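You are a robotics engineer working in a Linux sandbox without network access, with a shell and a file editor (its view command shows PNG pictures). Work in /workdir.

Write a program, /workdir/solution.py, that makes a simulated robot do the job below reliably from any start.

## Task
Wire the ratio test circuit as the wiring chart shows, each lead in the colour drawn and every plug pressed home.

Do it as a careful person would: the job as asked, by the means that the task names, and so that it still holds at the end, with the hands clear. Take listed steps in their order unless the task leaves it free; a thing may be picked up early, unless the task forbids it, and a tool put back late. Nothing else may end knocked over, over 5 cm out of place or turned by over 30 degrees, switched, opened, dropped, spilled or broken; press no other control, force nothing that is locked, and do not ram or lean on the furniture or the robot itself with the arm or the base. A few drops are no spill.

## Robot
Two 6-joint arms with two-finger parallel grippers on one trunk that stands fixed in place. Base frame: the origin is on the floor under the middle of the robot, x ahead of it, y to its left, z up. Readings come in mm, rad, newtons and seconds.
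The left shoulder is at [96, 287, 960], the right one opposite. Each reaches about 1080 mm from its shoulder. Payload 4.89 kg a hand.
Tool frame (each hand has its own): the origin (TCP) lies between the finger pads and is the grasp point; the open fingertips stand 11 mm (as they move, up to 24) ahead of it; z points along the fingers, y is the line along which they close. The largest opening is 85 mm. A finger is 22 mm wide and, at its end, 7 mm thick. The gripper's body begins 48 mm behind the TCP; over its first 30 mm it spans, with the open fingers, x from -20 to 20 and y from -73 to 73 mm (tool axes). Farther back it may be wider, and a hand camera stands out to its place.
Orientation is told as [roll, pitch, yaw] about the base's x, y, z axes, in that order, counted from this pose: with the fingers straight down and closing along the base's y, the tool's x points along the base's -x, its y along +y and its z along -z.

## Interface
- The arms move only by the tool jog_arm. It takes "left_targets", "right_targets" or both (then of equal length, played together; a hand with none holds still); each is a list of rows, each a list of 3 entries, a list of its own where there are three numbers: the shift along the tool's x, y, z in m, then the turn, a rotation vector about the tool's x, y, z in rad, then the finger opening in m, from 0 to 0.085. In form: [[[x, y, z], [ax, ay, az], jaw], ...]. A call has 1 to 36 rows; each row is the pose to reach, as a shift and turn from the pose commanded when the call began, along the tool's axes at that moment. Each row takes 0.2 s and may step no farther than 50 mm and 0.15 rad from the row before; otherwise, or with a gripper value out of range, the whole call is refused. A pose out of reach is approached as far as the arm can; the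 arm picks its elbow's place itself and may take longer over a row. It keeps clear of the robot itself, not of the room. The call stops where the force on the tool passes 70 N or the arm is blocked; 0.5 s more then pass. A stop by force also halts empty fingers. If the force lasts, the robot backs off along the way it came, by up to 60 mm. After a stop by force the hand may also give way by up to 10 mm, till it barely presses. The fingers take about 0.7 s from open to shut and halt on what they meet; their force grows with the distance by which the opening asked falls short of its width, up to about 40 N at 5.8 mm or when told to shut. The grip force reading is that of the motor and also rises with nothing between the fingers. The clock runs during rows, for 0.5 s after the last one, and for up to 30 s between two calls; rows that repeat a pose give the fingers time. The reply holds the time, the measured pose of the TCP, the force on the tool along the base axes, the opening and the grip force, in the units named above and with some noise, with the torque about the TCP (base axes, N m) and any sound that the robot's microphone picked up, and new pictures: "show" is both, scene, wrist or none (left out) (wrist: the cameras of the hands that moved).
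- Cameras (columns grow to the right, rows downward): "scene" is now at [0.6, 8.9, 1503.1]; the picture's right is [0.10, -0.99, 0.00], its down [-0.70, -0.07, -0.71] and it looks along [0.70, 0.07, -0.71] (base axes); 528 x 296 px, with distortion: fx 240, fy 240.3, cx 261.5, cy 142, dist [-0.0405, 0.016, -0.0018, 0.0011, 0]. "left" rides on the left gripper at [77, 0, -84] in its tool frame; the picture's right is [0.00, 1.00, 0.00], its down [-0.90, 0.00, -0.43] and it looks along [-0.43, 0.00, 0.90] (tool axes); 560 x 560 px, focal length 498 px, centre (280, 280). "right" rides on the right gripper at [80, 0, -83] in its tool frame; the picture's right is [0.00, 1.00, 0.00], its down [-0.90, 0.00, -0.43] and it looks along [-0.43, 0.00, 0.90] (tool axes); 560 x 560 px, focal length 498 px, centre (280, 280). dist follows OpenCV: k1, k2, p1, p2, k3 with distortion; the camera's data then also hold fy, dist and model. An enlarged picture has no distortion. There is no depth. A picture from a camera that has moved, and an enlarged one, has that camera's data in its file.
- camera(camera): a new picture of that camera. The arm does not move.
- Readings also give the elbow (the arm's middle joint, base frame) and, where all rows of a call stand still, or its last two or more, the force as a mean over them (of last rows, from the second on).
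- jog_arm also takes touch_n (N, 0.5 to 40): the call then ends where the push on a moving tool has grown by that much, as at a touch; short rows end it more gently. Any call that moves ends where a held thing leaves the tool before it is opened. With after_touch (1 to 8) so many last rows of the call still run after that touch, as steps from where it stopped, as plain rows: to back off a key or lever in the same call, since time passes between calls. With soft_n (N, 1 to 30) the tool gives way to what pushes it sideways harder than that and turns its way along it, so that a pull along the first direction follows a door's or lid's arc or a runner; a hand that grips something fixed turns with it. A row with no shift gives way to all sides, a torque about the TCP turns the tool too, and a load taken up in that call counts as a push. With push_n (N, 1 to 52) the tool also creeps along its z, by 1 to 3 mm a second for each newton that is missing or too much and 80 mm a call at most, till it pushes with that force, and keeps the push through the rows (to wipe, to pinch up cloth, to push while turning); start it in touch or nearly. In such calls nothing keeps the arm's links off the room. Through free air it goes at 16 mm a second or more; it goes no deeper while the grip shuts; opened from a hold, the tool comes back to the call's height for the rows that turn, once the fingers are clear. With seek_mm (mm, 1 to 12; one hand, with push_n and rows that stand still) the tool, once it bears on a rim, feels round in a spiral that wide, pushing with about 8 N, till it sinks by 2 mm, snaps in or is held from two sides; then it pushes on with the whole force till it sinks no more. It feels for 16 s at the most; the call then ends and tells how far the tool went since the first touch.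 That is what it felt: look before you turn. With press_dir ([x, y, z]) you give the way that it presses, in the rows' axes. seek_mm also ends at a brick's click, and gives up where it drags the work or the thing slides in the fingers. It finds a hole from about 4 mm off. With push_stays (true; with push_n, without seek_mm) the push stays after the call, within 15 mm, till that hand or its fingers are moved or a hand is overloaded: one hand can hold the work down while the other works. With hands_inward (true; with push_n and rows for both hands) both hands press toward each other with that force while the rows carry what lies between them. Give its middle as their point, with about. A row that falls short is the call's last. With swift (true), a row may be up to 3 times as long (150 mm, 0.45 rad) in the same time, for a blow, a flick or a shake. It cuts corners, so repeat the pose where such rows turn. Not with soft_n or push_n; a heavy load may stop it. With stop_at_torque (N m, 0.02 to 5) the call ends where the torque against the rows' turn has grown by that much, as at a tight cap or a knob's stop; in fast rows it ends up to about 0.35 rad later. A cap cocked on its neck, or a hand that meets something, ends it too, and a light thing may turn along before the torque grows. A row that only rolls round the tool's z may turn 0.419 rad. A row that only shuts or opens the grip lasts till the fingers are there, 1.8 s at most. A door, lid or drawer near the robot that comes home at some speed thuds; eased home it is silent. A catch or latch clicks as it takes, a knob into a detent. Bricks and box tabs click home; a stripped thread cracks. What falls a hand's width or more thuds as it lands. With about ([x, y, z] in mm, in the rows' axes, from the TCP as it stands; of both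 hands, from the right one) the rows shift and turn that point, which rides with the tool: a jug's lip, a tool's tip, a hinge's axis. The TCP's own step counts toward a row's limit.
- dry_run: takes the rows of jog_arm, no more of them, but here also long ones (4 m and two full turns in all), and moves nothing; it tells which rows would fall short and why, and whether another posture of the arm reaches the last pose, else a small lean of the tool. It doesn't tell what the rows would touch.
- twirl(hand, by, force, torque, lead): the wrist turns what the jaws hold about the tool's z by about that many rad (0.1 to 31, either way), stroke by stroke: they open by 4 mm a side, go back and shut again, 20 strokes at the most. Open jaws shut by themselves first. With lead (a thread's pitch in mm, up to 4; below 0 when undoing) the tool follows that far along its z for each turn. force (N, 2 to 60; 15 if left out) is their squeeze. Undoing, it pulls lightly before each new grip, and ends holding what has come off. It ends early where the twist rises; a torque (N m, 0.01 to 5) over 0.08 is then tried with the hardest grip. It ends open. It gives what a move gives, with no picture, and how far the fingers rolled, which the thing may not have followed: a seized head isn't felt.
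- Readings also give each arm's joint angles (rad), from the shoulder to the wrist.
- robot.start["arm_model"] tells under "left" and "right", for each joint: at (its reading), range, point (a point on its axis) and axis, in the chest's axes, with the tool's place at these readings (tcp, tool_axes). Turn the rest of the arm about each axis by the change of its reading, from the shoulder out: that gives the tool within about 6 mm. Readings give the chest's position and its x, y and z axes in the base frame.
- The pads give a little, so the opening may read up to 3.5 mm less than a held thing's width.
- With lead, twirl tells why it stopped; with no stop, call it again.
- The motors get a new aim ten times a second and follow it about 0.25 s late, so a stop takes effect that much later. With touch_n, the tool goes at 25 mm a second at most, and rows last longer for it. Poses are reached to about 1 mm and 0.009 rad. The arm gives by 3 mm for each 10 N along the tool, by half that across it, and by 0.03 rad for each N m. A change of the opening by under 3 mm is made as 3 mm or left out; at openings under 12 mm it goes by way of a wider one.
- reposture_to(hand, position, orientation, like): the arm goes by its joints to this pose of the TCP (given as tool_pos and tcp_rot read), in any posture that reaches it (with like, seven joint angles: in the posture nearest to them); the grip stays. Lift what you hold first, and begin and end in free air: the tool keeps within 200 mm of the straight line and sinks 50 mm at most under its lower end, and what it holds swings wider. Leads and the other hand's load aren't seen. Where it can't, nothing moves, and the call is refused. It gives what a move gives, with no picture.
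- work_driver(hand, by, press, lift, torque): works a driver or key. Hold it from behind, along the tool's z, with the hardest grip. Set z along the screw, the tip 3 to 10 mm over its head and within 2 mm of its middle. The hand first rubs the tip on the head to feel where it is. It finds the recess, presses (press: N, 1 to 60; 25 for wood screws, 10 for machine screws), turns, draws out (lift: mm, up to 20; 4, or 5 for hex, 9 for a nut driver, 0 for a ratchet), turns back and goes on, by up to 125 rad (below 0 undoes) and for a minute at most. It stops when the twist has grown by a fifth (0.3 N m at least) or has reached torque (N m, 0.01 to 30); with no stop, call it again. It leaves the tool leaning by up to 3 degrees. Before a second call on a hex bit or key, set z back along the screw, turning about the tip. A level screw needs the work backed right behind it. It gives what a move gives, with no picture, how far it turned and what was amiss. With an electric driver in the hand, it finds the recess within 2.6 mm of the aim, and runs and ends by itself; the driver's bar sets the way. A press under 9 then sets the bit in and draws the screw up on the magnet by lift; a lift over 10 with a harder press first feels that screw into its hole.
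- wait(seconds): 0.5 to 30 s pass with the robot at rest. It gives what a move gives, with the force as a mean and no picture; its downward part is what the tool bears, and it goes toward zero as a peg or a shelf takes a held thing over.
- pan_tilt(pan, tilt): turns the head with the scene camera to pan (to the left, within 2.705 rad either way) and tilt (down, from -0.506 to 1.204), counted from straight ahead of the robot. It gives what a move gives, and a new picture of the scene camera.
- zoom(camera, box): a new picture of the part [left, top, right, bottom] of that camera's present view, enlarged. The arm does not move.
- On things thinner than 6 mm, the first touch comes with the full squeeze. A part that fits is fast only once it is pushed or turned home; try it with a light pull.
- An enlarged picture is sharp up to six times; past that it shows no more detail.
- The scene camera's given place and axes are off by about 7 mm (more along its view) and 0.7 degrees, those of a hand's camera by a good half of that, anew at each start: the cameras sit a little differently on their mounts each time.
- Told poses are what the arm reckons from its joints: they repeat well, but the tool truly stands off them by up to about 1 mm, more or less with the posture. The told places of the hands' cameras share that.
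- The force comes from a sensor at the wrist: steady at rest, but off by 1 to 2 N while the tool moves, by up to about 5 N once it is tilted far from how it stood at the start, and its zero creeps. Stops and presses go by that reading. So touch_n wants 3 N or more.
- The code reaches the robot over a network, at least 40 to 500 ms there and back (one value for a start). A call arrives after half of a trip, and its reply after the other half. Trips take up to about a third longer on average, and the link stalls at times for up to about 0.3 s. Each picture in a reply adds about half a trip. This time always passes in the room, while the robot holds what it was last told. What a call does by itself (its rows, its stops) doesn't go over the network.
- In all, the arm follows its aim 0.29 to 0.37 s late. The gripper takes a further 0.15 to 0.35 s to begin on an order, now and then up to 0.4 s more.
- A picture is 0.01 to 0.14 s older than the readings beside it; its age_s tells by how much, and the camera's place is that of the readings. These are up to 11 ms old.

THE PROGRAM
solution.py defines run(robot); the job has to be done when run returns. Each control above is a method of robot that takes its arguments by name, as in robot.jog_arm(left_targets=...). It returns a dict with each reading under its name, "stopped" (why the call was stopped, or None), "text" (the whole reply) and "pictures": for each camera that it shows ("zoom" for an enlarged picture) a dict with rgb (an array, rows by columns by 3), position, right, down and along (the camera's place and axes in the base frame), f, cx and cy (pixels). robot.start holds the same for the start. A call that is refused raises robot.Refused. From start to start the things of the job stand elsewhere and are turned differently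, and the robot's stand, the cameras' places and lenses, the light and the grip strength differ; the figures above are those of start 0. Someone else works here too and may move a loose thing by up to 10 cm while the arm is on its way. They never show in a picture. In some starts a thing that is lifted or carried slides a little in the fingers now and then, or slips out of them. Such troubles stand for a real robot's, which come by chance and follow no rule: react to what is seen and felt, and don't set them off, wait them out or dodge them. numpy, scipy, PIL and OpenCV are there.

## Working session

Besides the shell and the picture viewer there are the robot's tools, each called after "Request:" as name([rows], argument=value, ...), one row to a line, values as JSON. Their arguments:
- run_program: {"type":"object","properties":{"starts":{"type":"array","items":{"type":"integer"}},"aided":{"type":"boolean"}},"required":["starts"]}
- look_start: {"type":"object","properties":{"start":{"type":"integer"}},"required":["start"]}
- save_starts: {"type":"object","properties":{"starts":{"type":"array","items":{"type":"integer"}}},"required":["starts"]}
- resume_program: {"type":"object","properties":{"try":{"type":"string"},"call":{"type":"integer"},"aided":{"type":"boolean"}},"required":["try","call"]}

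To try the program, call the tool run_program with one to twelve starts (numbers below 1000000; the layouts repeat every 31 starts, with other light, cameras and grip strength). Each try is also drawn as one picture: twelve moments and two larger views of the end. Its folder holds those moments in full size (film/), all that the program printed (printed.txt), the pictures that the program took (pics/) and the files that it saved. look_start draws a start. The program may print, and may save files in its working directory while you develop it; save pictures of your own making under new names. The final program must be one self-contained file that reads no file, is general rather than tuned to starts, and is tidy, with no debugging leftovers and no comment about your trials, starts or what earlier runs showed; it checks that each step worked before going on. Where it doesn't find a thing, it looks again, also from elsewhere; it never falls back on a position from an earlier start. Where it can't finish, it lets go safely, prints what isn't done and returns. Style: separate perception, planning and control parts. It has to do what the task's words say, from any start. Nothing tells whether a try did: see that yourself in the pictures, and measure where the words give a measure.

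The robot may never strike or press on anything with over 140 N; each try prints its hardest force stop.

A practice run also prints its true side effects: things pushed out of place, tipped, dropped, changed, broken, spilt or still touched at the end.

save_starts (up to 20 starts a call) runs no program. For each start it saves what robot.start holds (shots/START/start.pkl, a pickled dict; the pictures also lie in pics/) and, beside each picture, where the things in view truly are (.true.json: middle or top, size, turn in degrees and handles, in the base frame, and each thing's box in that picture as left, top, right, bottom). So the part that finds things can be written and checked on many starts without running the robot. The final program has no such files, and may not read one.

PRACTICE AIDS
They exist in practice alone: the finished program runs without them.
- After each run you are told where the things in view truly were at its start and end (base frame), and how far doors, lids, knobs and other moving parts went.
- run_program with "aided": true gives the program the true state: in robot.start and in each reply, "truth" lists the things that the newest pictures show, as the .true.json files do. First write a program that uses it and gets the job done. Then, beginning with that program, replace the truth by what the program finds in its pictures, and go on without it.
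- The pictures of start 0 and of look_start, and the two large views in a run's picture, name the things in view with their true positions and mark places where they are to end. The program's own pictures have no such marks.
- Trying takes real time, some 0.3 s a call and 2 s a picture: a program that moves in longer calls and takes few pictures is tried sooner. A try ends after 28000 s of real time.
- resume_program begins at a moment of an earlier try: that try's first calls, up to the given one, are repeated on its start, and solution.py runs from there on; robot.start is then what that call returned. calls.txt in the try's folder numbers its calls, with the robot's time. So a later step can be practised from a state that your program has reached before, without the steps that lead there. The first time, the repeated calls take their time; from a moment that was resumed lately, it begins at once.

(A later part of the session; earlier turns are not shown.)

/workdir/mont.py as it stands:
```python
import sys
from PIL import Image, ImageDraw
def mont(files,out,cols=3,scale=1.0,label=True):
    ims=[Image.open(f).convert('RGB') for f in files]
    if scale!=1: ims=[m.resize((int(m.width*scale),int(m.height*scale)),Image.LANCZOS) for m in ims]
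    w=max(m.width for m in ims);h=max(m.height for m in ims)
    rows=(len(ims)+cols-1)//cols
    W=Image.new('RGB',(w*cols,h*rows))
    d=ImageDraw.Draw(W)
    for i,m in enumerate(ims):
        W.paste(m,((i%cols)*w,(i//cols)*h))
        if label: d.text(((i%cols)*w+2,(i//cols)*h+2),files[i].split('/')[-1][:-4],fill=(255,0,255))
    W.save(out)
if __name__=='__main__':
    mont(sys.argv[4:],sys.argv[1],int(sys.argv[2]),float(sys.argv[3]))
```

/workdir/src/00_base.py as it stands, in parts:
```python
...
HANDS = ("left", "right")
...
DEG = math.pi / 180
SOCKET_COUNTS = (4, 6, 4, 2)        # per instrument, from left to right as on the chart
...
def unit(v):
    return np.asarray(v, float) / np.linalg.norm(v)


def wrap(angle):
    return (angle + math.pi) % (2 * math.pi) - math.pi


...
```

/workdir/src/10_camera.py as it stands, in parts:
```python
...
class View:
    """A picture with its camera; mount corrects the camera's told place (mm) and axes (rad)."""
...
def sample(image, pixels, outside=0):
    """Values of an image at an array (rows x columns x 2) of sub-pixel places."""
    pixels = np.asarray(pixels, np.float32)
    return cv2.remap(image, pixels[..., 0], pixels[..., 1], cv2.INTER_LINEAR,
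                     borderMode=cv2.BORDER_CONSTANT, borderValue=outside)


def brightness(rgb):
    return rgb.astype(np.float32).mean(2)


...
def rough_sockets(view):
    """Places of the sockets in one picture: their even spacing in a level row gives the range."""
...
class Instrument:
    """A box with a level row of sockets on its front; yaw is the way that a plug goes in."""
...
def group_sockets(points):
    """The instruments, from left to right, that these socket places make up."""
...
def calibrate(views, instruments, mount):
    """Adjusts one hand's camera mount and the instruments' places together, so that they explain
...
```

View /workdir/tmp/a.png

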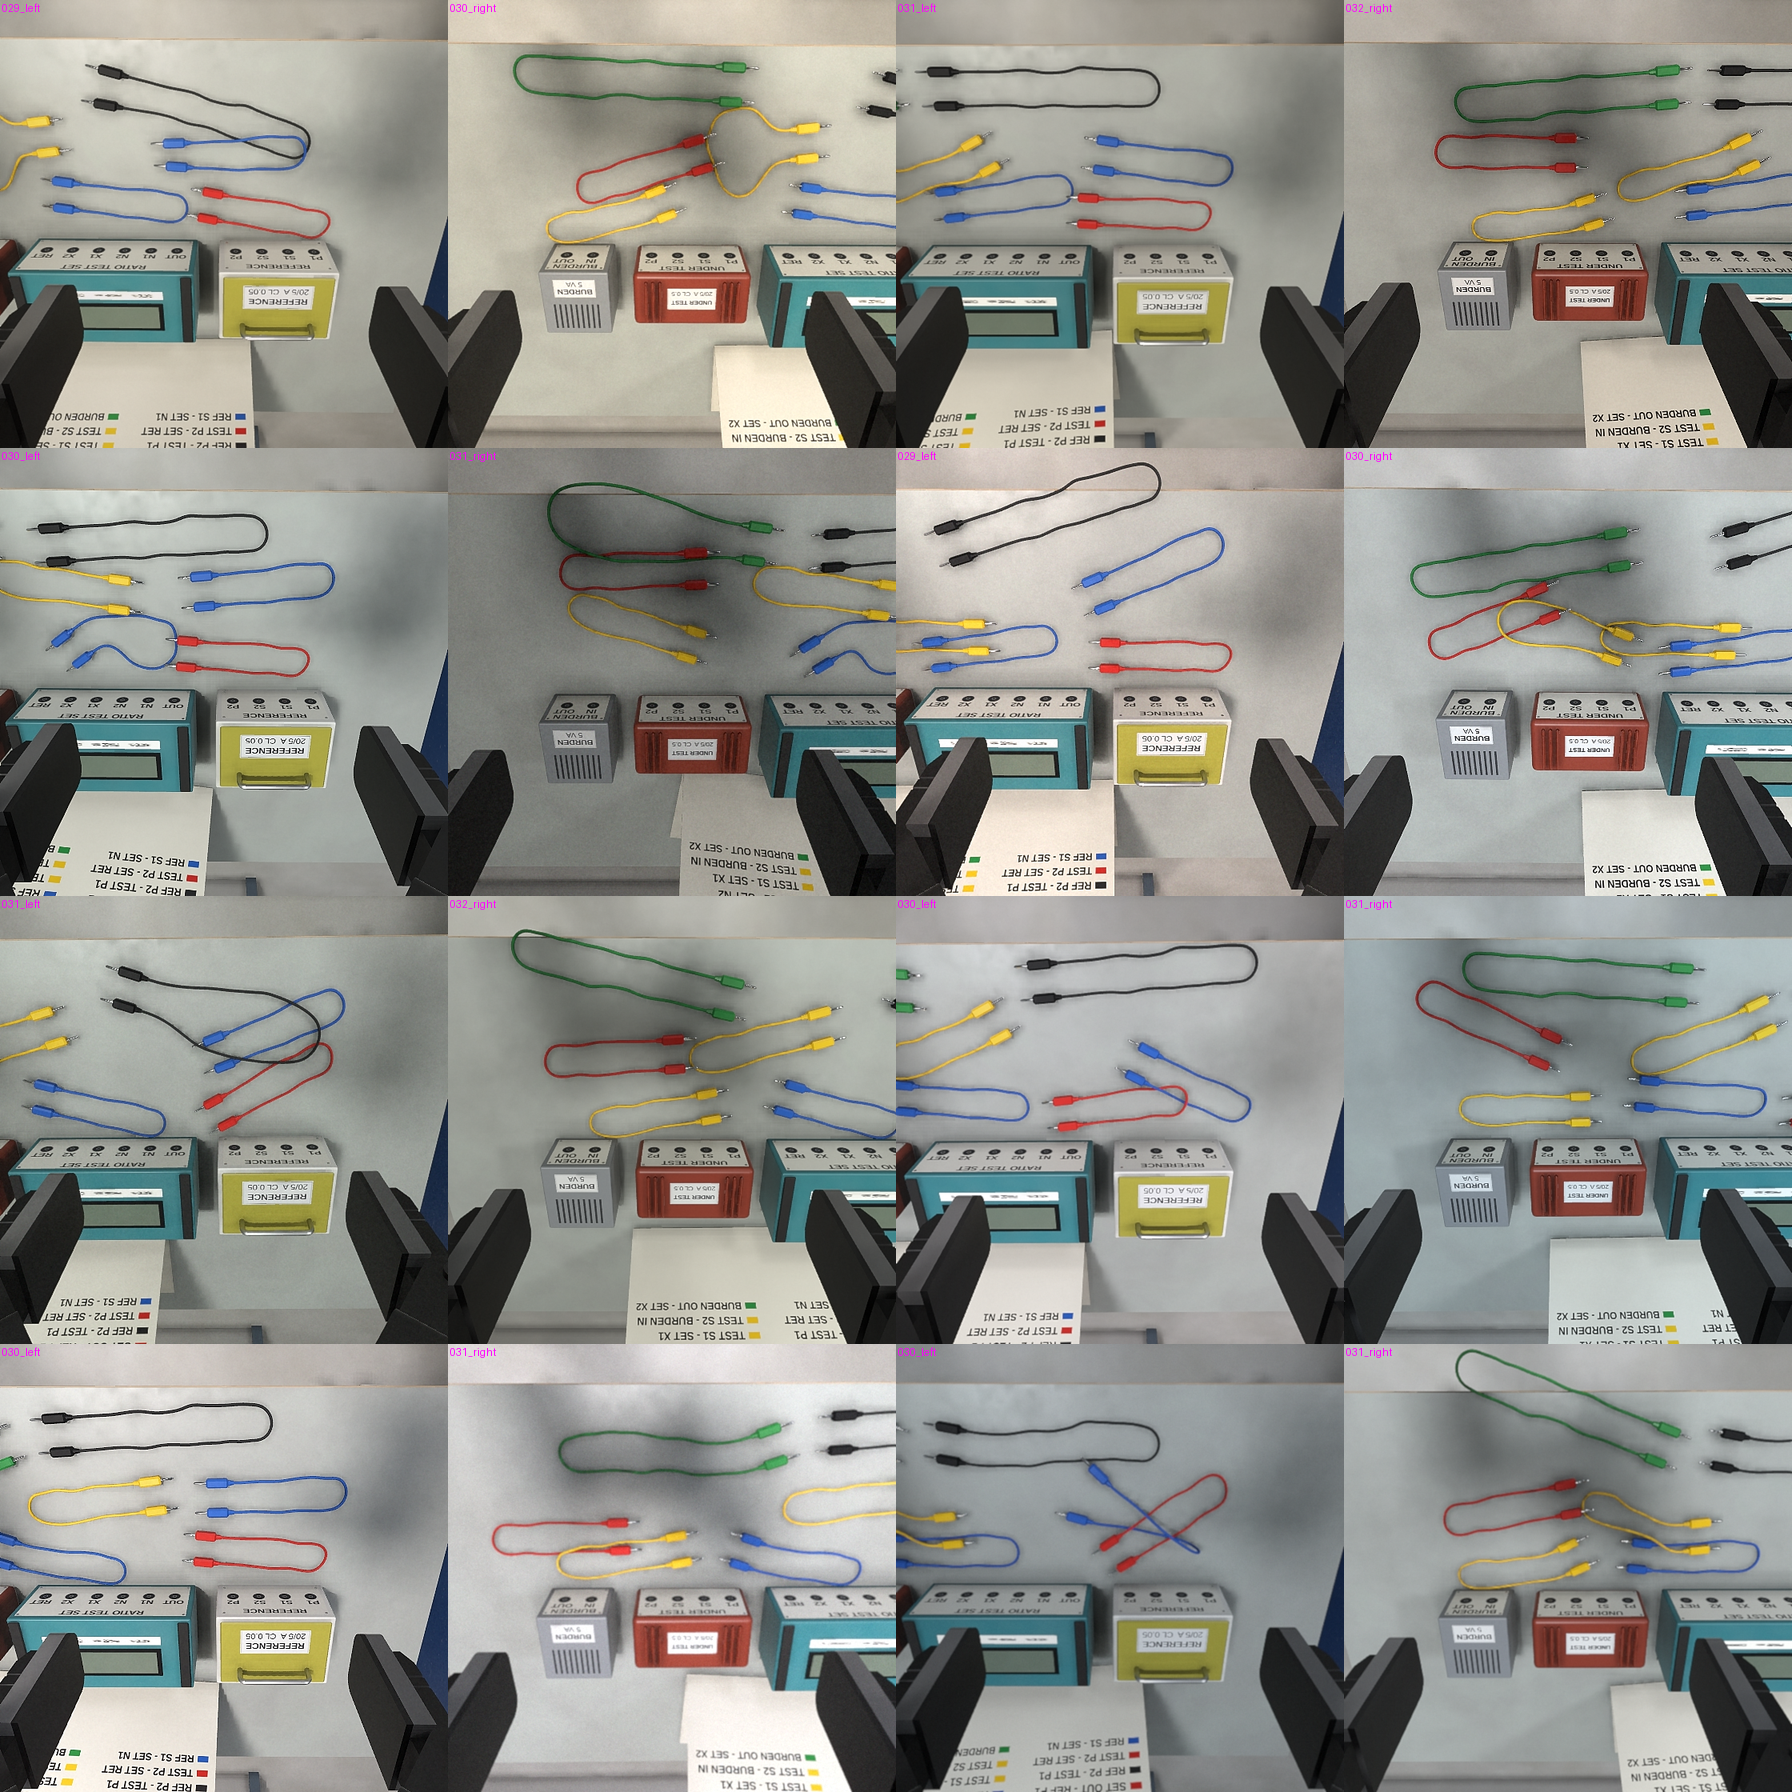

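View /workdir/tmp/b.png

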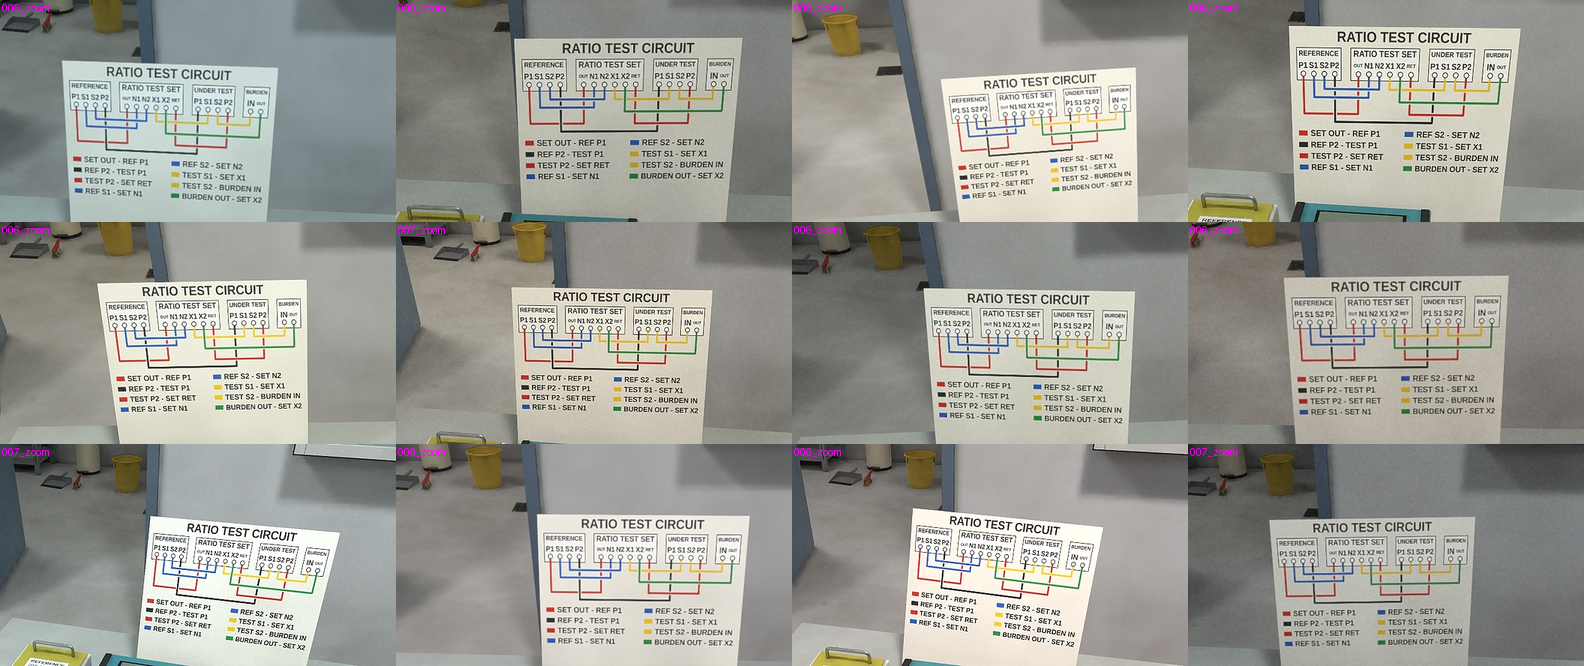

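```bash
cd /workdir && ls runs/006_start0/pics runs/006_start0/film | tr '\n' ' '; echo; cat exp/e2.py | head -70
```

```text
runs/006_start0/film: 00_0s.png 01_5s.png 02_12s.png 03_12s.png 04_17s.png 05_22s.png 06_28s.png 07_33s.png 08_38s.png 09_38s.png 10_43s.png 11_43s.png  runs/006_start0/pics: 000_left.json 000_left.png 000_right.json 000_right.png 000_scene.json 000_scene.png 005_left.json 005_left.png 009_left.json 009_left.png 011_zoom.json 011_zoom.png 012_zoom.json 012_zoom.png 014_zoom.json 014_zoom.png 017_zoom.json 017_zoom.png 018_zoom.json 018_zoom.png 022_zoom.json 022_zoom.png 023_zoom.json 023_zoom.png 024_right.json 024_right.png 025_zoom.json 025_zoom.png 038_zoom.json 038_zoom.png 039_zoom.json 039_zoom.png 040_zoom.json 040_zoom.png 043_left.json 043_left.png 044_zoom.json 044_zoom.png 045_zoom.json 045_zoom.png 
def run(robot):
    b=Bot(robot)
    def tr(i=13):
        print('   TRUE',b.shot('scene',[170,90,270,150]) is None or [t for t in b.log[-1]['truth']][i])
    T=10
    h=-102; d=np.array([np.cos(np.radians(h)),np.sin(np.radians(h)),0]); n=np.array([-d[1],d[0],0])
    front=np.array([738,326,746.5])+6.5*d+0.8*n
    g=front-18*d
    R=handR(h,T)
    # tool point (0,0,17.5) goes on the plug axis
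    tcp=g-R@[0,0,20.2]
    b.move('right',[700,-50,950],handR(0,0))
    b.move('right',[800,130,860],handR(80,45))
    b.move('left',tcp+[0,0,80],R,jaw=26)
    b.shot('left')
    b.move('left',tcp+[0,0,10],R)
    b.move('left',tcp,R,step=5,touch_n=4)
    b.shot('left')
    r=b.move('left',tcp,R,jaw=0,hold=4)
    tr()
    b.shot('left',[170,280,390,500])
    b.move('left',tcp+[0,0,10],R,step=5); tr()
    r=b.move('left',tcp+[0,0,70],R,step=20)
    if r['stopped']: return
    tr()
    b.shot('left',[170,280,390,500])
    S=np.array([865.6,389.15,780.76]); R2=handR(0,T)
    off=R2@[0,0,20.2]+[18,0,0]
    b.move('left',S-off+[-40,0,40],R2,step=30)
    b.move('left',S-off+[-22,0,0],R2,step=20)
    tr()
    b.shot('left',[170,280,390,500])
    b.shot('right')
    b.shot('right',[190,170,370,350])
    for x in (-17,-15,-13,-10,-7,-4,-1,1,3):
        r=b.move('left',S-off+[x,0,0],R2,step=2,hold=2)
        print([l for l in r['text'].split('\n') if not l.startswith(('left_','right_','chest','head','left joints'))])
        if abs(r['left_contact_force'][0])>35: break
    tr()
    b.shot('left',[170,280,390,500])
    b.shot('right',[190,170,370,350])
    p,R=b.pose('left')
    b.move('left',p,R,jaw=24,hold=3)
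    b.move('left',p+[-5,0,70],R)
    b.shot('left')
    b.shot('right',[190,170,370,350])
    tr()
    b.save()
```

View /workdir/runs/006_start0/film.png

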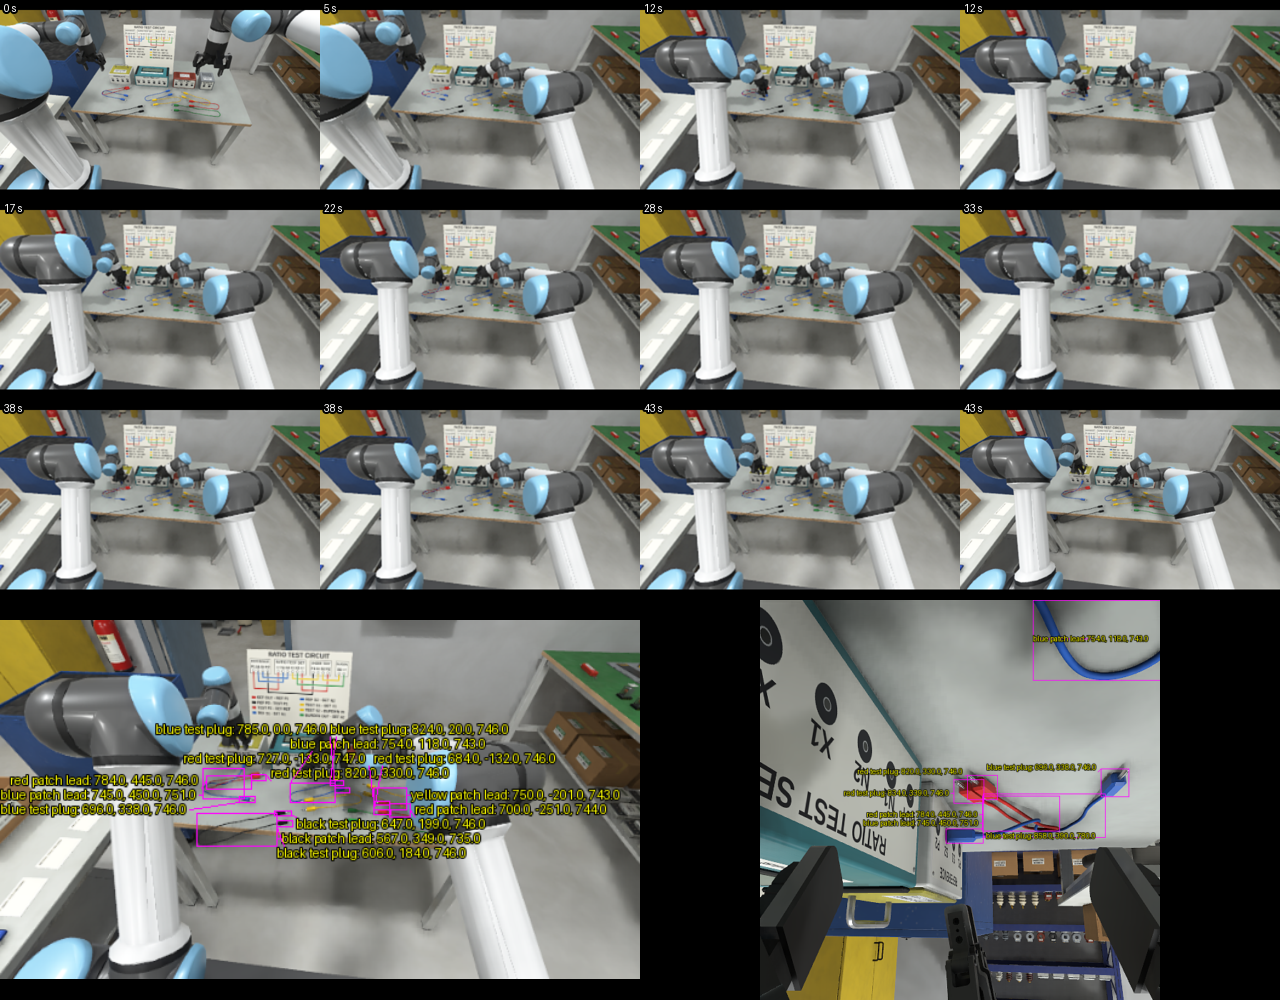

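```bash
cd /workdir && mkdir -p dev && cat > dev/load.py <<'E'
"""dev helpers: load sources and recorded runs"""
import glob, json, os, pickle, sys
import numpy as np, cv2
from PIL import Image
np.set_printoptions(precision=2,suppress=True,linewidth=200)
for f in sorted(glob.glob('/workdir/src/*.py')):
    exec(compile(open(f).read(),f,'exec'),globals())
def pic(path):
    d=json.load(open(path[:-4]+'.json')); d['rgb']=np.array(Image.open(path).convert('RGB')); return d
def pics(run): return sorted(glob.glob(f'/workdir/runs/{run}/pics/*.png'))
def save(name,rgb): Image.fromarray(np.clip(rgb,0,255).astype(np.uint8)).save('/workdir/tmp/'+name)
def tile(ims,cols):
    h=max(i.shape[0] for i in ims); w=max(i.shape[1] for i in ims); rows=(len(ims)+cols-1)//cols
    W=np.zeros((rows*h,cols*w,3),np.uint8)
    for k,i in enumerate(ims):
        if i.ndim==2: i=np.dstack([i]*3)
        W[k//cols*h:k//cols*h+i.shape[0],k%cols*w:k%cols*w+i.shape[1]]=np.clip(i,0,255)
    return W
def data7(s):
    c=f'/workdir/tmp/cal7_{s}.pkl'; P=pics(f'007_start{s}')
    if not os.path.exists(c):
        V={h:[View(pic(p)) for p in P[3:-3] if h in p] for h in HANDS}
        ins=group_sockets(np.vstack([rough_sockets(V[h][0]) for h in HANDS]))
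        out={}
        for h in HANDS:
            m,I,e,n=calibrate(V[h],ins,np.zeros(6)); out[h]=(m,[(i.centre,i.yaw,i.count) for i in I],n)
        pickle.dump(out,open(c,'wb'))
    out=pickle.load(open(c,'rb'))
    mounts={h:out[h][0] for h in HANDS}
    ins=[Instrument(*out['left' if k<2 else 'right'][1][k]) for k in range(4)]
    return mounts,ins,{'left':View(pic(P[-3]),mounts['left']),'right':View(pic(P[-2]),mounts['right'])},P
E
cat > dev/t1.py <<'E'
from load import *
ims=[]
for s in (0,2,7,8):
    p=[f for f in pics(f'007_start{s}') if 'zoom' in f][0]
    im=pic(p)['rgb']
    hsv=cv2.cvtColor(im,cv2.COLOR_RGB2HSV)
    ys,xs=np.nonzero((hsv[...,0]>55)&(hsv[...,0]<75)&(hsv[...,1]>110))
    x,y=int(np.median(xs)),int(np.median(ys))
    c=im[max(0,y-70):y+50,max(0,x-240):x+80]
    ims.append(cv2.resize(c,None,fx=3,fy=3,interpolation=cv2.INTER_CUBIC))
save('a.png',tile(ims,2))
E
cd dev && python3 t1.py
```

```text
(no output)
```

View /workdir/tmp/a.png

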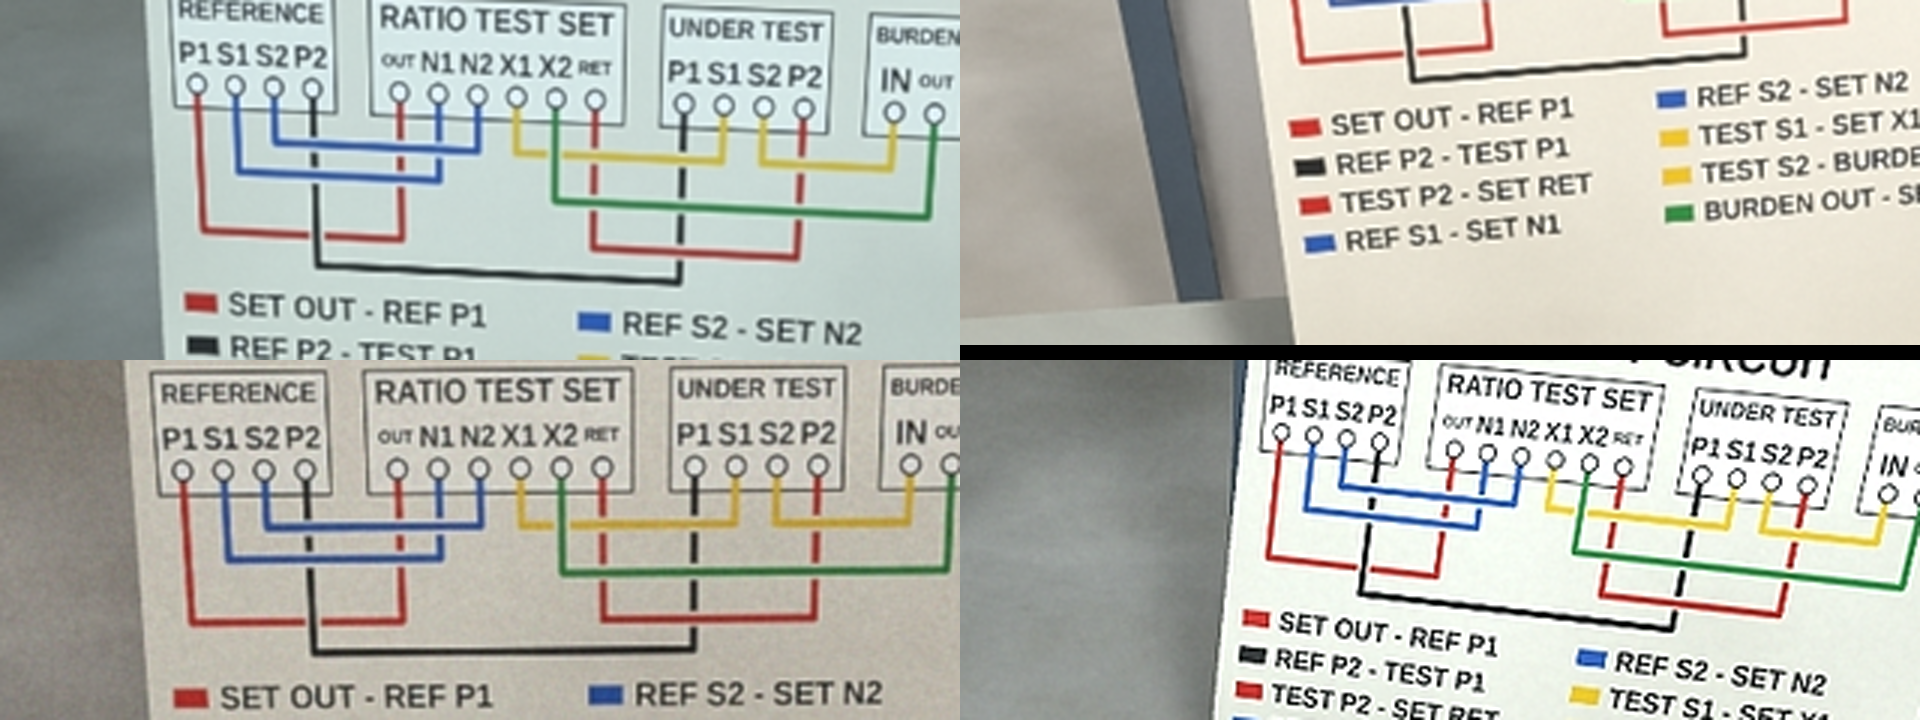

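```bash
cd /workdir && cat > dev/t2.py <<'E'
from load import *
import matplotlib
E
python3 -c "import matplotlib" 2>&1 | tail -1
cat > dev/t2.py <<'E'
from load import *
# chroma scatter of the bench region for all survey views
ims=[]
for s in range(12):
    mounts,ins,V,P=data7(s)
    canvas=np.full((300,300,3),255,np.uint8)
    for h in HANDS:
        rgb=V[h].rgb[60:285,20:520].astype(np.float32)
        ground=cv2.medianBlur(V[h].rgb,51)[60:285,20:520].astype(np.float32)
        q=rgb/ground
        a=(q[...,0]-q[...,1])/2**.5; b=(q[...,0]+q[...,1]-2*q[...,2])/6**.5
        u=np.clip(150+a*130,0,299).astype(int); v=np.clip(150-b*130,0,299).astype(int)
        canvas[v,u]=V[h].rgb[60:285,20:520]
    cv2.circle(canvas,(150,150),26,(0,0,0),1)
    ims.append(canvas)
save('a.png',tile(ims,6))
E
cd dev && python3 t2.py; cd ..; python3 mont.py tmp/b.png 4 0.8 runs/006_start0/pics/{009_left,012_zoom,018_zoom,023_zoom,039_zoom,044_zoom,043_left,025_zoom}.png
```

```text
ModuleNotFoundError: No module named 'matplotlib'
```

View /workdir/tmp/a.png

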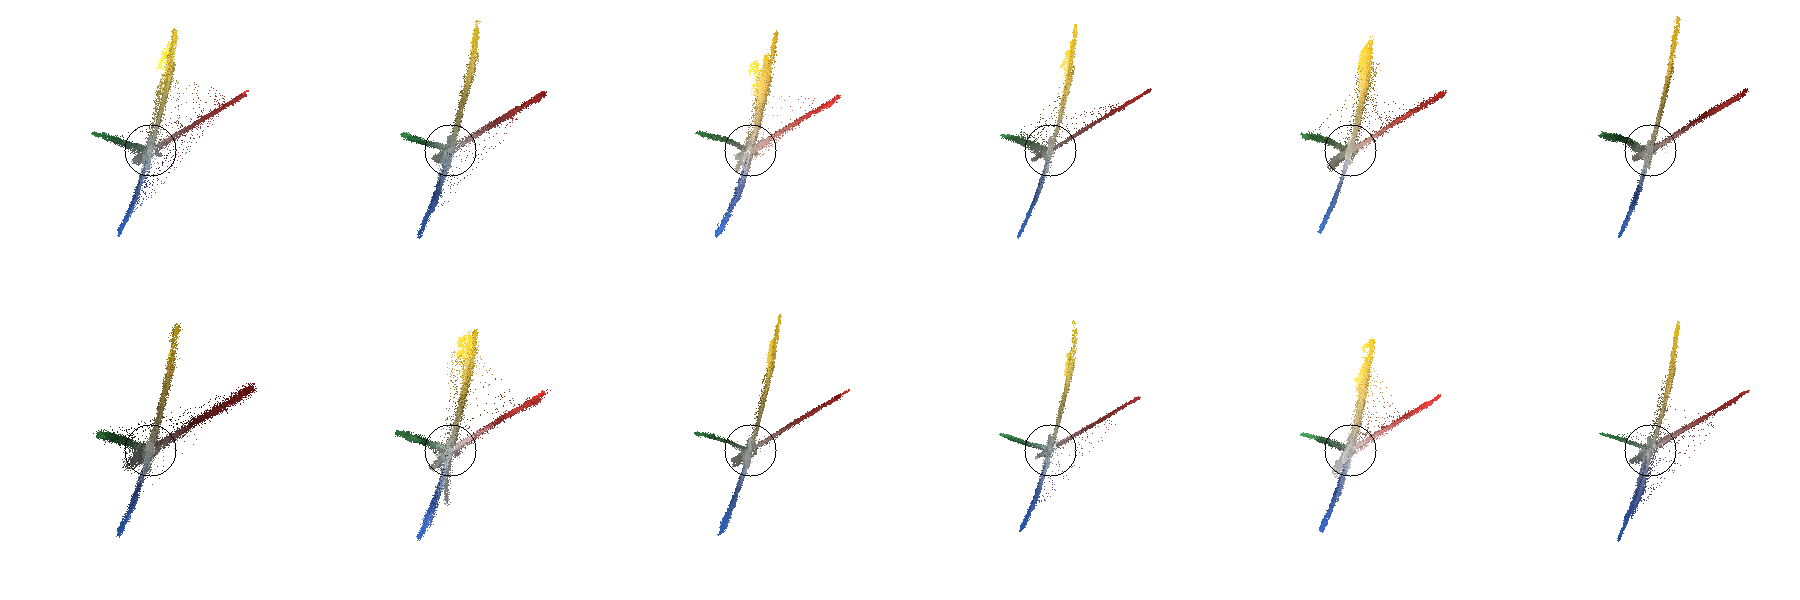

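View /workdir/tmp/b.png

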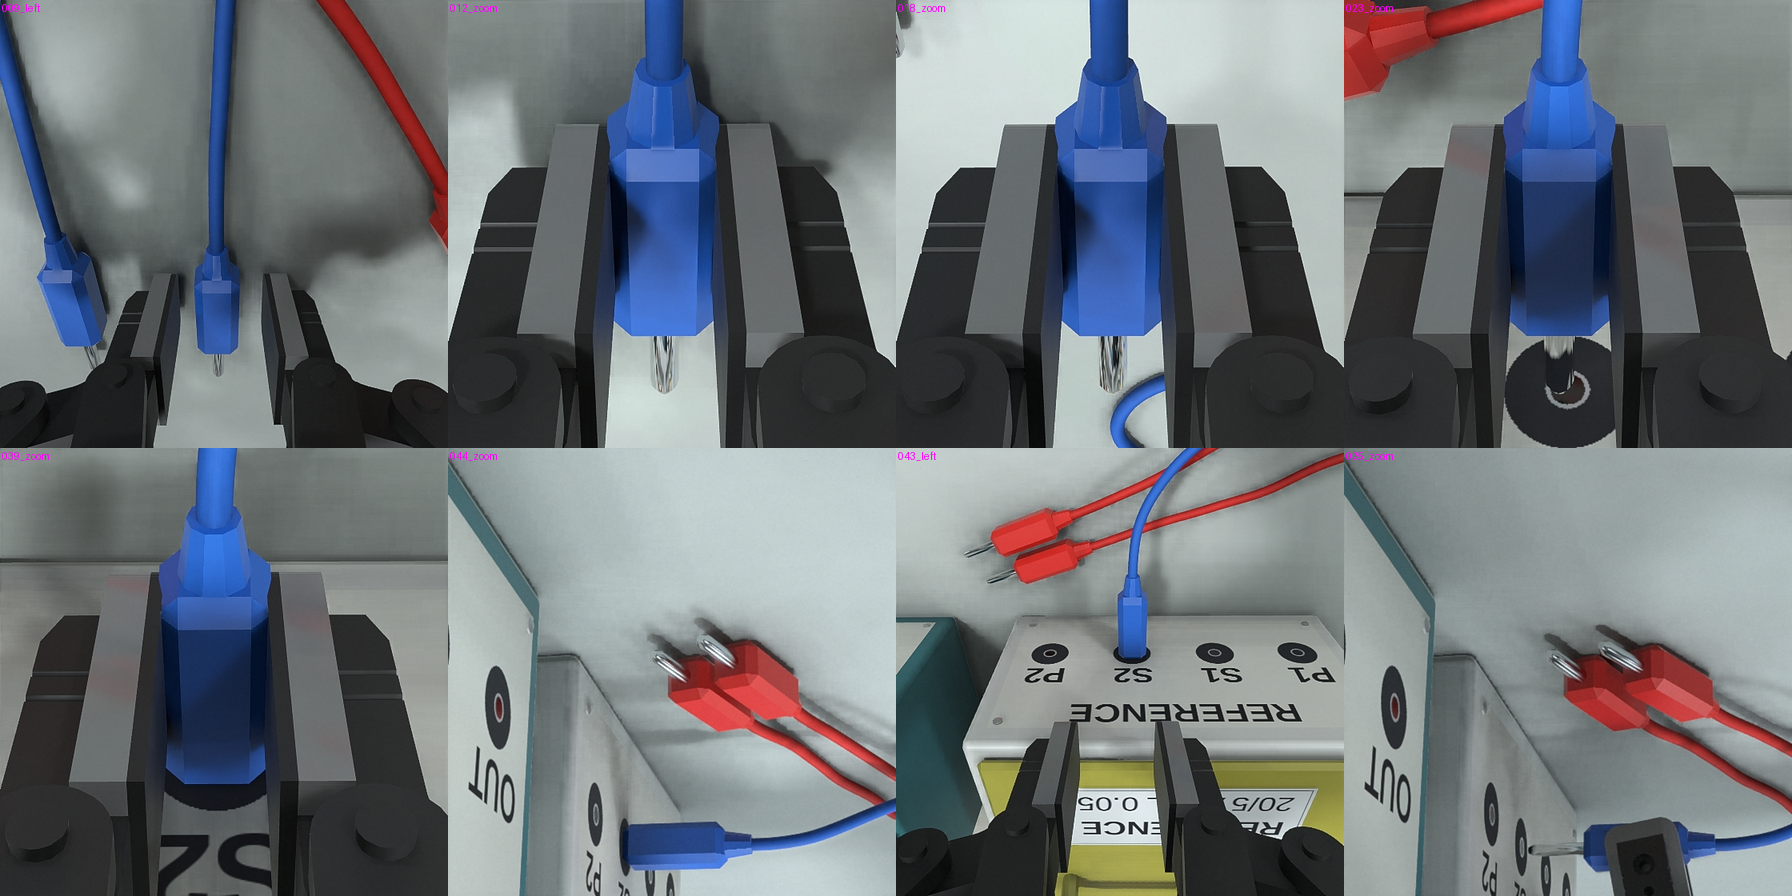

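```bash
cd /workdir && cat > src/15_chart.py <<'E'
# ======================================================================================
# Perception: colours and the wiring chart
# ======================================================================================

# Hue and strength of each colour on a grey ground; black has neither.
HUES = {"red": (30 * DEG, 0.75), "yellow": (80 * DEG, 0.8), "green": (163 * DEG, 0.4), "blue": (250 * DEG, 0.6)}
COLOURS = (*HUES, "black")


def balanced(rgb, grey_pixels):
    """The picture with the colour cast taken out that these mostly grey pixels show."""
    white = np.median(grey_pixels.reshape(-1, 3), 0) + 1.0
    return rgb.astype(np.float32) / (white / white.mean()).astype(np.float32)


def chroma(rgb):
    red, green, blue = np.moveaxis(rgb, -1, 0)
    return (red - green) / math.sqrt(2) + 1j * (red + green - 2 * blue) / math.sqrt(6)


def colour_shares(rgb, widest):
    """How much of each pixel every colour covers, for things up to so many pixels wide
    that lie on a grey ground in a balanced picture."""
    level, tint = rgb.mean(2), chroma(rgb)
    grey = np.where(np.abs(tint) < 0.15 * level + 4, cv2.GaussianBlur(level, (0, 0), 1.2), 0)
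    ground = cv2.morphologyEx(grey, cv2.MORPH_CLOSE, np.ones((widest, widest), np.uint8))
    ground = np.maximum(cv2.blur(ground, (widest // 2, widest // 2)), 30.0)
    tint = tint / ground
    off_hue = np.array([np.abs(wrap(np.angle(tint) - hue)) for hue, _ in HUES.values()])
    shares = {}
    for k, (colour, (_, strength)) in enumerate(HUES.items()):
        cover = np.maximum(np.abs(tint) / strength, np.abs(tint) / strength * ground / np.maximum(level, 0.5 * ground) * 0.7)
        shares[colour] = np.clip((cover - 0.15) / 0.6, 0, 1) * (off_hue.argmin(0) == k) * (off_hue[k] < 0.6)
    dark = np.clip((0.72 - level / ground) / 0.36, 0, 1)
    shares["black"] = dark * np.clip((0.17 - np.abs(tint)) / 0.08, 0, 1)
    return {colour: share.astype(np.float32) for colour, share in shares.items()}


@dataclass
class Wire:
    """A line of the chart: its colour and the two sockets, counted from the left."""
    colour: str
    sockets: tuple


def ring_centres(grey, radius):
    """Middles of the small open circles in a picture."""
    t = np.arange(8) * math.pi / 4
    smooth = cv2.GaussianBlur(grey, (0, 0), radius / 6)
    rims = [ndimage.minimum_filter(smooth, 2)] if radius > 3.5 else [smooth]
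    rim = np.max([ndimage.shift(rims[0], (0.9 * radius * math.sin(a), radius * math.cos(a)), order=1, mode="nearest")
                  for a in t], 0)
    contrast = (cv2.GaussianBlur(grey, (0, 0), radius / 4) - rim) / (smooth + 10)
    rows, columns = np.nonzero((contrast > 0.04) & (contrast == ndimage.maximum_filter(contrast, int(2 * radius))))
    return np.column_stack([columns, rows]).astype(float)


def terminal_row(rgb):
    """The chart's terminals from left to right: open circles in a line, grouped as the sockets are."""
    grey = brightness(rgb)
    gaps = np.zeros(sum(SOCKET_COUNTS) - 1, bool)
    gaps[np.cumsum(SOCKET_COUNTS)[:-1] - 1] = True
    for radius in (3.3, 2.8, 4.0, 4.8, 5.8, 7.0):
        rings = ring_centres(grey, radius)
        for a, b in itertools.permutations(rings[:400], 2):
            if not (40 * radius < b[0] - a[0] < 110 * radius and abs(b[1] - a[1]) < 0.3 * (b[0] - a[0])):
                continue
            along = unit(b - a)
            x, y = (rings - a) @ along, (rings - a) @ (-along[1], along[0])
            on_line = (np.abs(y) < 0.5 * radius) & (x > -1) & (x < math.dist(a, b) + 1)
            if on_line.sum() < len(gaps) + 1:
                continue
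            row = rings[on_line][np.argsort(x[on_line])]
            steps = np.diff(np.sort(x[on_line]))
            pitch = np.median(steps)
            paired = np.abs(steps / pitch - 1) < 0.22
            keep = np.r_[paired, False] | np.r_[False, paired]
            steps = np.linalg.norm(np.diff(row[keep], axis=0), axis=1) / pitch
            if len(steps) == len(gaps) and np.all((steps > 1.5) == gaps) and steps.min() > 0.75:
                return row[keep]
    return None


def read_chart(rgb):
    """The wires of the chart in a picture, or None. Each runs down from a terminal, across and up."""
    row = terminal_row(rgb)
    if row is None:
        return None
    pitch = np.median(np.linalg.norm(np.diff(row, axis=0), axis=1))
    along = unit(row[-1] - row[0])
    down = np.array([-along[1], along[0]])
    depths = np.arange(0.45, 8.0, 0.04) * pitch
    place = np.linspace(-1, 1, len(row))[:, None, None]

    def columns(lean, fan, side=0.0):
        ways = down + (lean + fan * place) * along
        return row[:, None] + side * pitch * along + depths[None, :, None] * ways

    shares = colour_shares(balanced(rgb, sample(rgb, columns(0, 0, 0.5))), int(2 * pitch) | 1)
    ink = cv2.GaussianBlur(sum(shares.values()), (0, 0), pitch / 12)
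    lean, fan = max(itertools.product(np.arange(-0.3, 0.3, 0.015), np.arange(-0.16, 0.06, 0.015)),
                    key=lambda p: sample(ink, columns(*p))[:, depths < 4 * pitch].sum())
    middle, left, right = ({colour: sample(share, columns(lean, fan, side)) for colour, share in shares.items()}
                           for side in (0.0, -0.5, 0.5))
    corners = []
    for k in range(len(row)):
        colour = max(COLOURS, key=lambda c: middle[c][k, depths < 1.0 * pitch].sum())
        sides = [ndimage.maximum_filter1d(s[colour][k], 9) for s in (left, right)]
        turning = (np.maximum(left[colour][k], right[colour][k]) > 0.5) & (np.minimum(*sides) < 0.3) & (depths > pitch)
        if not turning.any():
            return None
        first = turning.argmax()
        corners.append((colour, depths[first] / pitch, sides[1][first] > sides[0][first]))
    wires, open_ends = [], []
    for k, (colour, depth, rightward) in enumerate(corners):
        if rightward:
            open_ends.append(k)
            continue
        mates = [j for j in open_ends if corners[j][0] == colour and abs(corners[j][1] - depth) < 0.35]
        if len(mates) != 1:
            return None
        open_ends.remove(mates[0])
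        wires.append(Wire(colour, (mates[0], k)))
    return None if open_ends else wires


E
cat > dev/t3.py <<'E'
from load import *
import time
for s in range(12):
    p=[f for f in pics(f'007_start{s}') if 'zoom' in f][0]
    im=pic(p)['rgb']; t=time.time()
    w=read_chart(im)
    print(s,[len(ring_centres(brightness(im),r)) for r in (2.8,3.3,4.0)],terminal_row(im) is not None,w and ' '.join(f'{x.colour}{x.sockets}' for x in w),round(time.time()-t,1))
E
cd dev && python3 t3.py
```

```text
0 [61, 59, 125] True None 0.2
1 [89, 63, 149] True red(0, 4) blue(1, 5) blue(2, 6) black(3, 10) yellow(7, 11) red(9, 13) yellow(12, 14) green(8, 15) 0.2
2 [60, 51, 106] True None 0.3
3 [99, 64, 169] True red(0, 4) blue(1, 5) blue(2, 6) black(3, 10) yellow(7, 11) red(9, 13) yellow(12, 14) green(8, 15) 0.2
4 [56, 59, 131] True red(0, 4) blue(1, 5) blue(2, 6) black(3, 10) yellow(7, 11) red(9, 13) yellow(12, 14) green(8, 15) 0.2
5 [66, 62, 141] True red(0, 4) blue(1, 5) blue(2, 6) black(3, 10) yellow(7, 11) red(9, 13) yellow(12, 14) green(8, 15) 0.2
6 [79, 62, 133] True red(0, 4) blue(1, 5) blue(2, 6) black(3, 10) yellow(7, 11) red(9, 13) yellow(12, 14) green(8, 15) 0.2
7 [77, 62, 130] True red(0, 4) blue(1, 5) blue(2, 6) black(3, 10) yellow(7, 11) red(9, 13) yellow(12, 14) green(8, 15) 0.2
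8 [48, 48, 156] True red(0, 4) blue(1, 5) blue(2, 6) black(3, 10) yellow(7, 11) red(9, 13) yellow(12, 14) green(8, 15) 0.3
9 [73, 60, 129] True None 0.2
10 [50, 42, 140] True red(0, 4) blue(1, 5) blue(2, 6) black(3, 10) yellow(7, 11) red(9, 13) yellow(12, 14) green(8, 15) 0.3
11 [72, 65, 134] True None 0.2
```

```bash
cd /workdir && cat > dev/t4.py <<'E'
from load import *
ims=[]
for s in (0,2,9,11):
    p=[f for f in pics(f'007_start{s}') if 'zoom' in f][0]
    rgb=pic(p)['rgb']; row=terminal_row(rgb)
    pitch = np.median(np.linalg.norm(np.diff(row, axis=0), axis=1))
    x0,y0=(row.min(0)-15).astype(int); x1,y1=(row.max(0)+[15,85]).astype(int)
    sh=colour_shares(balanced(rgb,rgb[y0:y1,x0:x1]),int(2*pitch)|1)
    C={'red':(255,0,0),'yellow':(255,255,0),'green':(0,255,0),'blue':(0,100,255),'black':(255,255,255)}
    v=sum(sh[c][...,None]*np.array(C[c]) for c in C)
    for r in row: v[int(r[1]),int(r[0])]=(255,0,255)
    ims.append(cv2.resize(v[y0:y1,x0:x1],None,fx=3,fy=3,interpolation=cv2.INTER_NEAREST))
save('a.png',tile(ims,2))
E
cd dev && python3 t4.py
```

```text
(no output)
```

View /workdir/tmp/a.png

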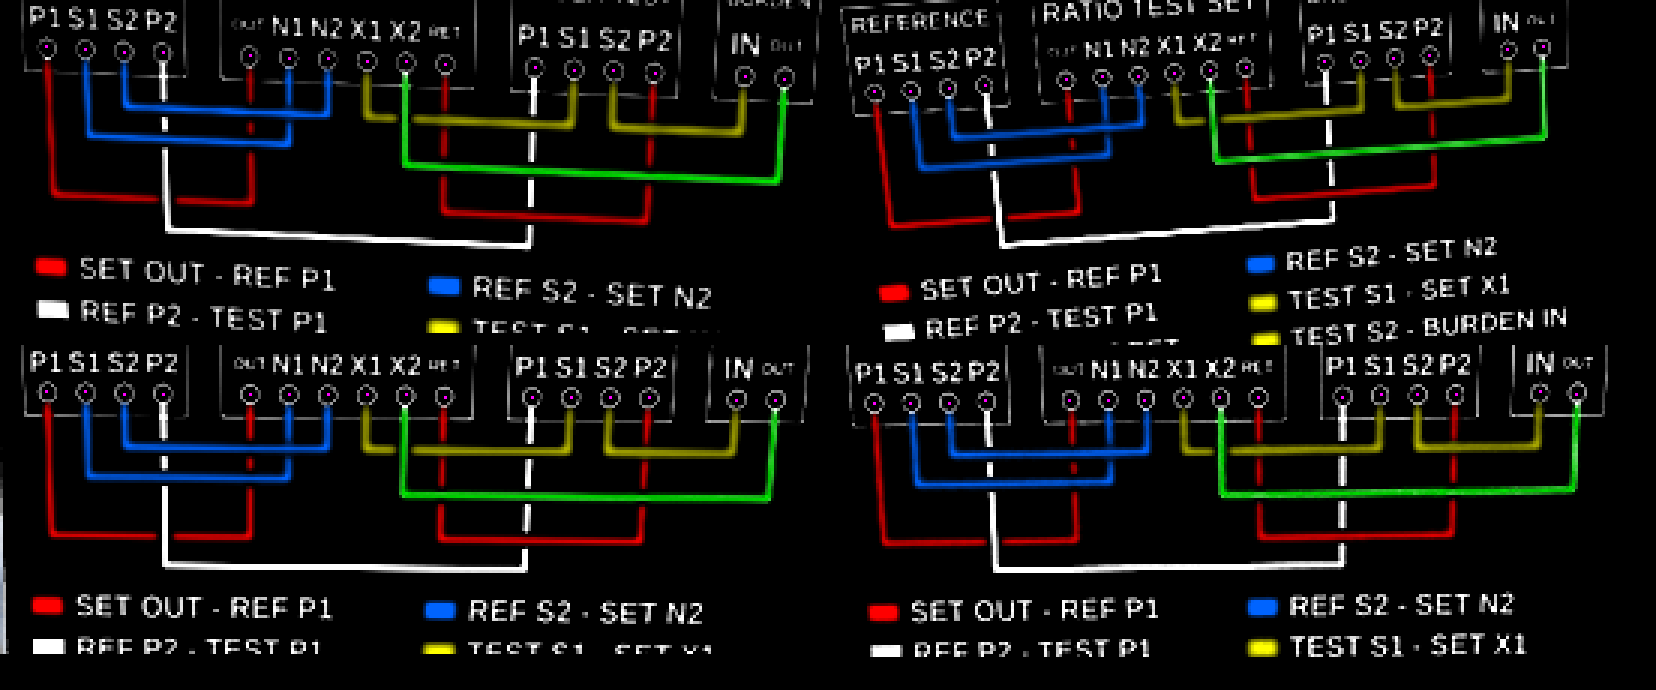

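```bash
cd /workdir && python3 - <<'E'
import re
p='src/15_chart.py'; s=open(p).read()
old=s[s.index("        sides = [ndimage.maximum_filter1d"):s.index("        if not turning.any():")]
new='''        full = np.percentile(middle[colour][k, depths < 1.0 * pitch], 70)
        sides = [ndimage.maximum_filter1d(s[colour][k], 9) for s in (left, right)]
        turning = (np.maximum(*sides) > 0.6 * full) & (np.minimum(*sides) < 0.3 * full) & (depths > 1.1 * pitch)
        turning = ndimage.binary_opening(turning, np.ones(8))
'''
s=s.replace(old,new)
s=s.replace('''    rims = [ndimage.minimum_filter(smooth, 2)] if radius > 3.5 else [smooth]
    rim = np.max([ndimage.shift(rims[0], (0.9 * radius * math.sin(a), radius * math.cos(a)), order=1, mode="nearest")
                  for a in t], 0)
''','''    rim = np.max([ndimage.shift(smooth, (0.9 * radius * math.sin(a), radius * math.cos(a)), order=1, mode="nearest")
                  for a in t], 0)
''')
open(p,'w').write(s)
E
cat > dev/t3.py <<'E'
from load import *
import time
ref=None
rng=np.random.default_rng(0)
for s in range(12):
    p=[f for f in pics(f'007_start{s}') if 'zoom' in f][0]
    im0=pic(p)['rgb']; t=time.time(); out=[]
    for sc,bl,no in ((1,0,0),(1,0.6,3),(0.85,0,2),(1.4,0,3),(1.8,0,4)):
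        im=cv2.resize(im0,None,fx=sc,fy=sc,interpolation=cv2.INTER_CUBIC if sc>1 else cv2.INTER_AREA)
        if bl: im=cv2.GaussianBlur(im,(0,0),bl)
        im=np.clip(im+rng.normal(0,no,im.shape),0,255).astype(np.uint8)
        w=read_chart(im)
        if ref is None and w: ref=w; print(w)
        out.append('ok' if w==ref else ('none' if terminal_row(im) is not None else 'norow') if w is None else 'WRONG')
    print(s,out,round(time.time()-t,1))
E
cd dev && python3 t3.py
```

```text
[Wire(colour='red', sockets=(0, 4)), Wire(colour='blue', sockets=(1, 5)), Wire(colour='blue', sockets=(2, 6)), Wire(colour='black', sockets=(3, 10)), Wire(colour='yellow', sockets=(7, 11)), Wire(colour='red', sockets=(9, 13)), Wire(colour='yellow', sockets=(12, 14)), Wire(colour='green', sockets=(8, 15))]
0 ['ok', 'ok', 'ok', 'ok', 'ok'] 1.1
1 ['ok', 'ok', 'ok', 'ok', 'ok'] 1.6
2 ['ok', 'ok', 'norow', 'ok', 'ok'] 1.1
3 ['ok', 'ok', 'ok', 'ok', 'ok'] 1.7
4 ['ok', 'ok', 'ok', 'ok', 'ok'] 1.0
5 ['ok', 'ok', 'ok', 'ok', 'ok'] 1.3
6 ['ok', 'ok', 'ok', 'ok', 'ok'] 1.2
7 ['ok', 'ok', 'ok', 'ok', 'ok'] 1.1
8 ['ok', 'ok', 'norow', 'ok', 'ok'] 1.2
9 ['ok', 'ok', 'ok', 'ok', 'ok'] 1.0
10 ['ok', 'ok', 'norow', 'ok', 'ok'] 1.1
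11 ['ok', 'ok', 'ok', 'ok', 'ok'] 1.1
```

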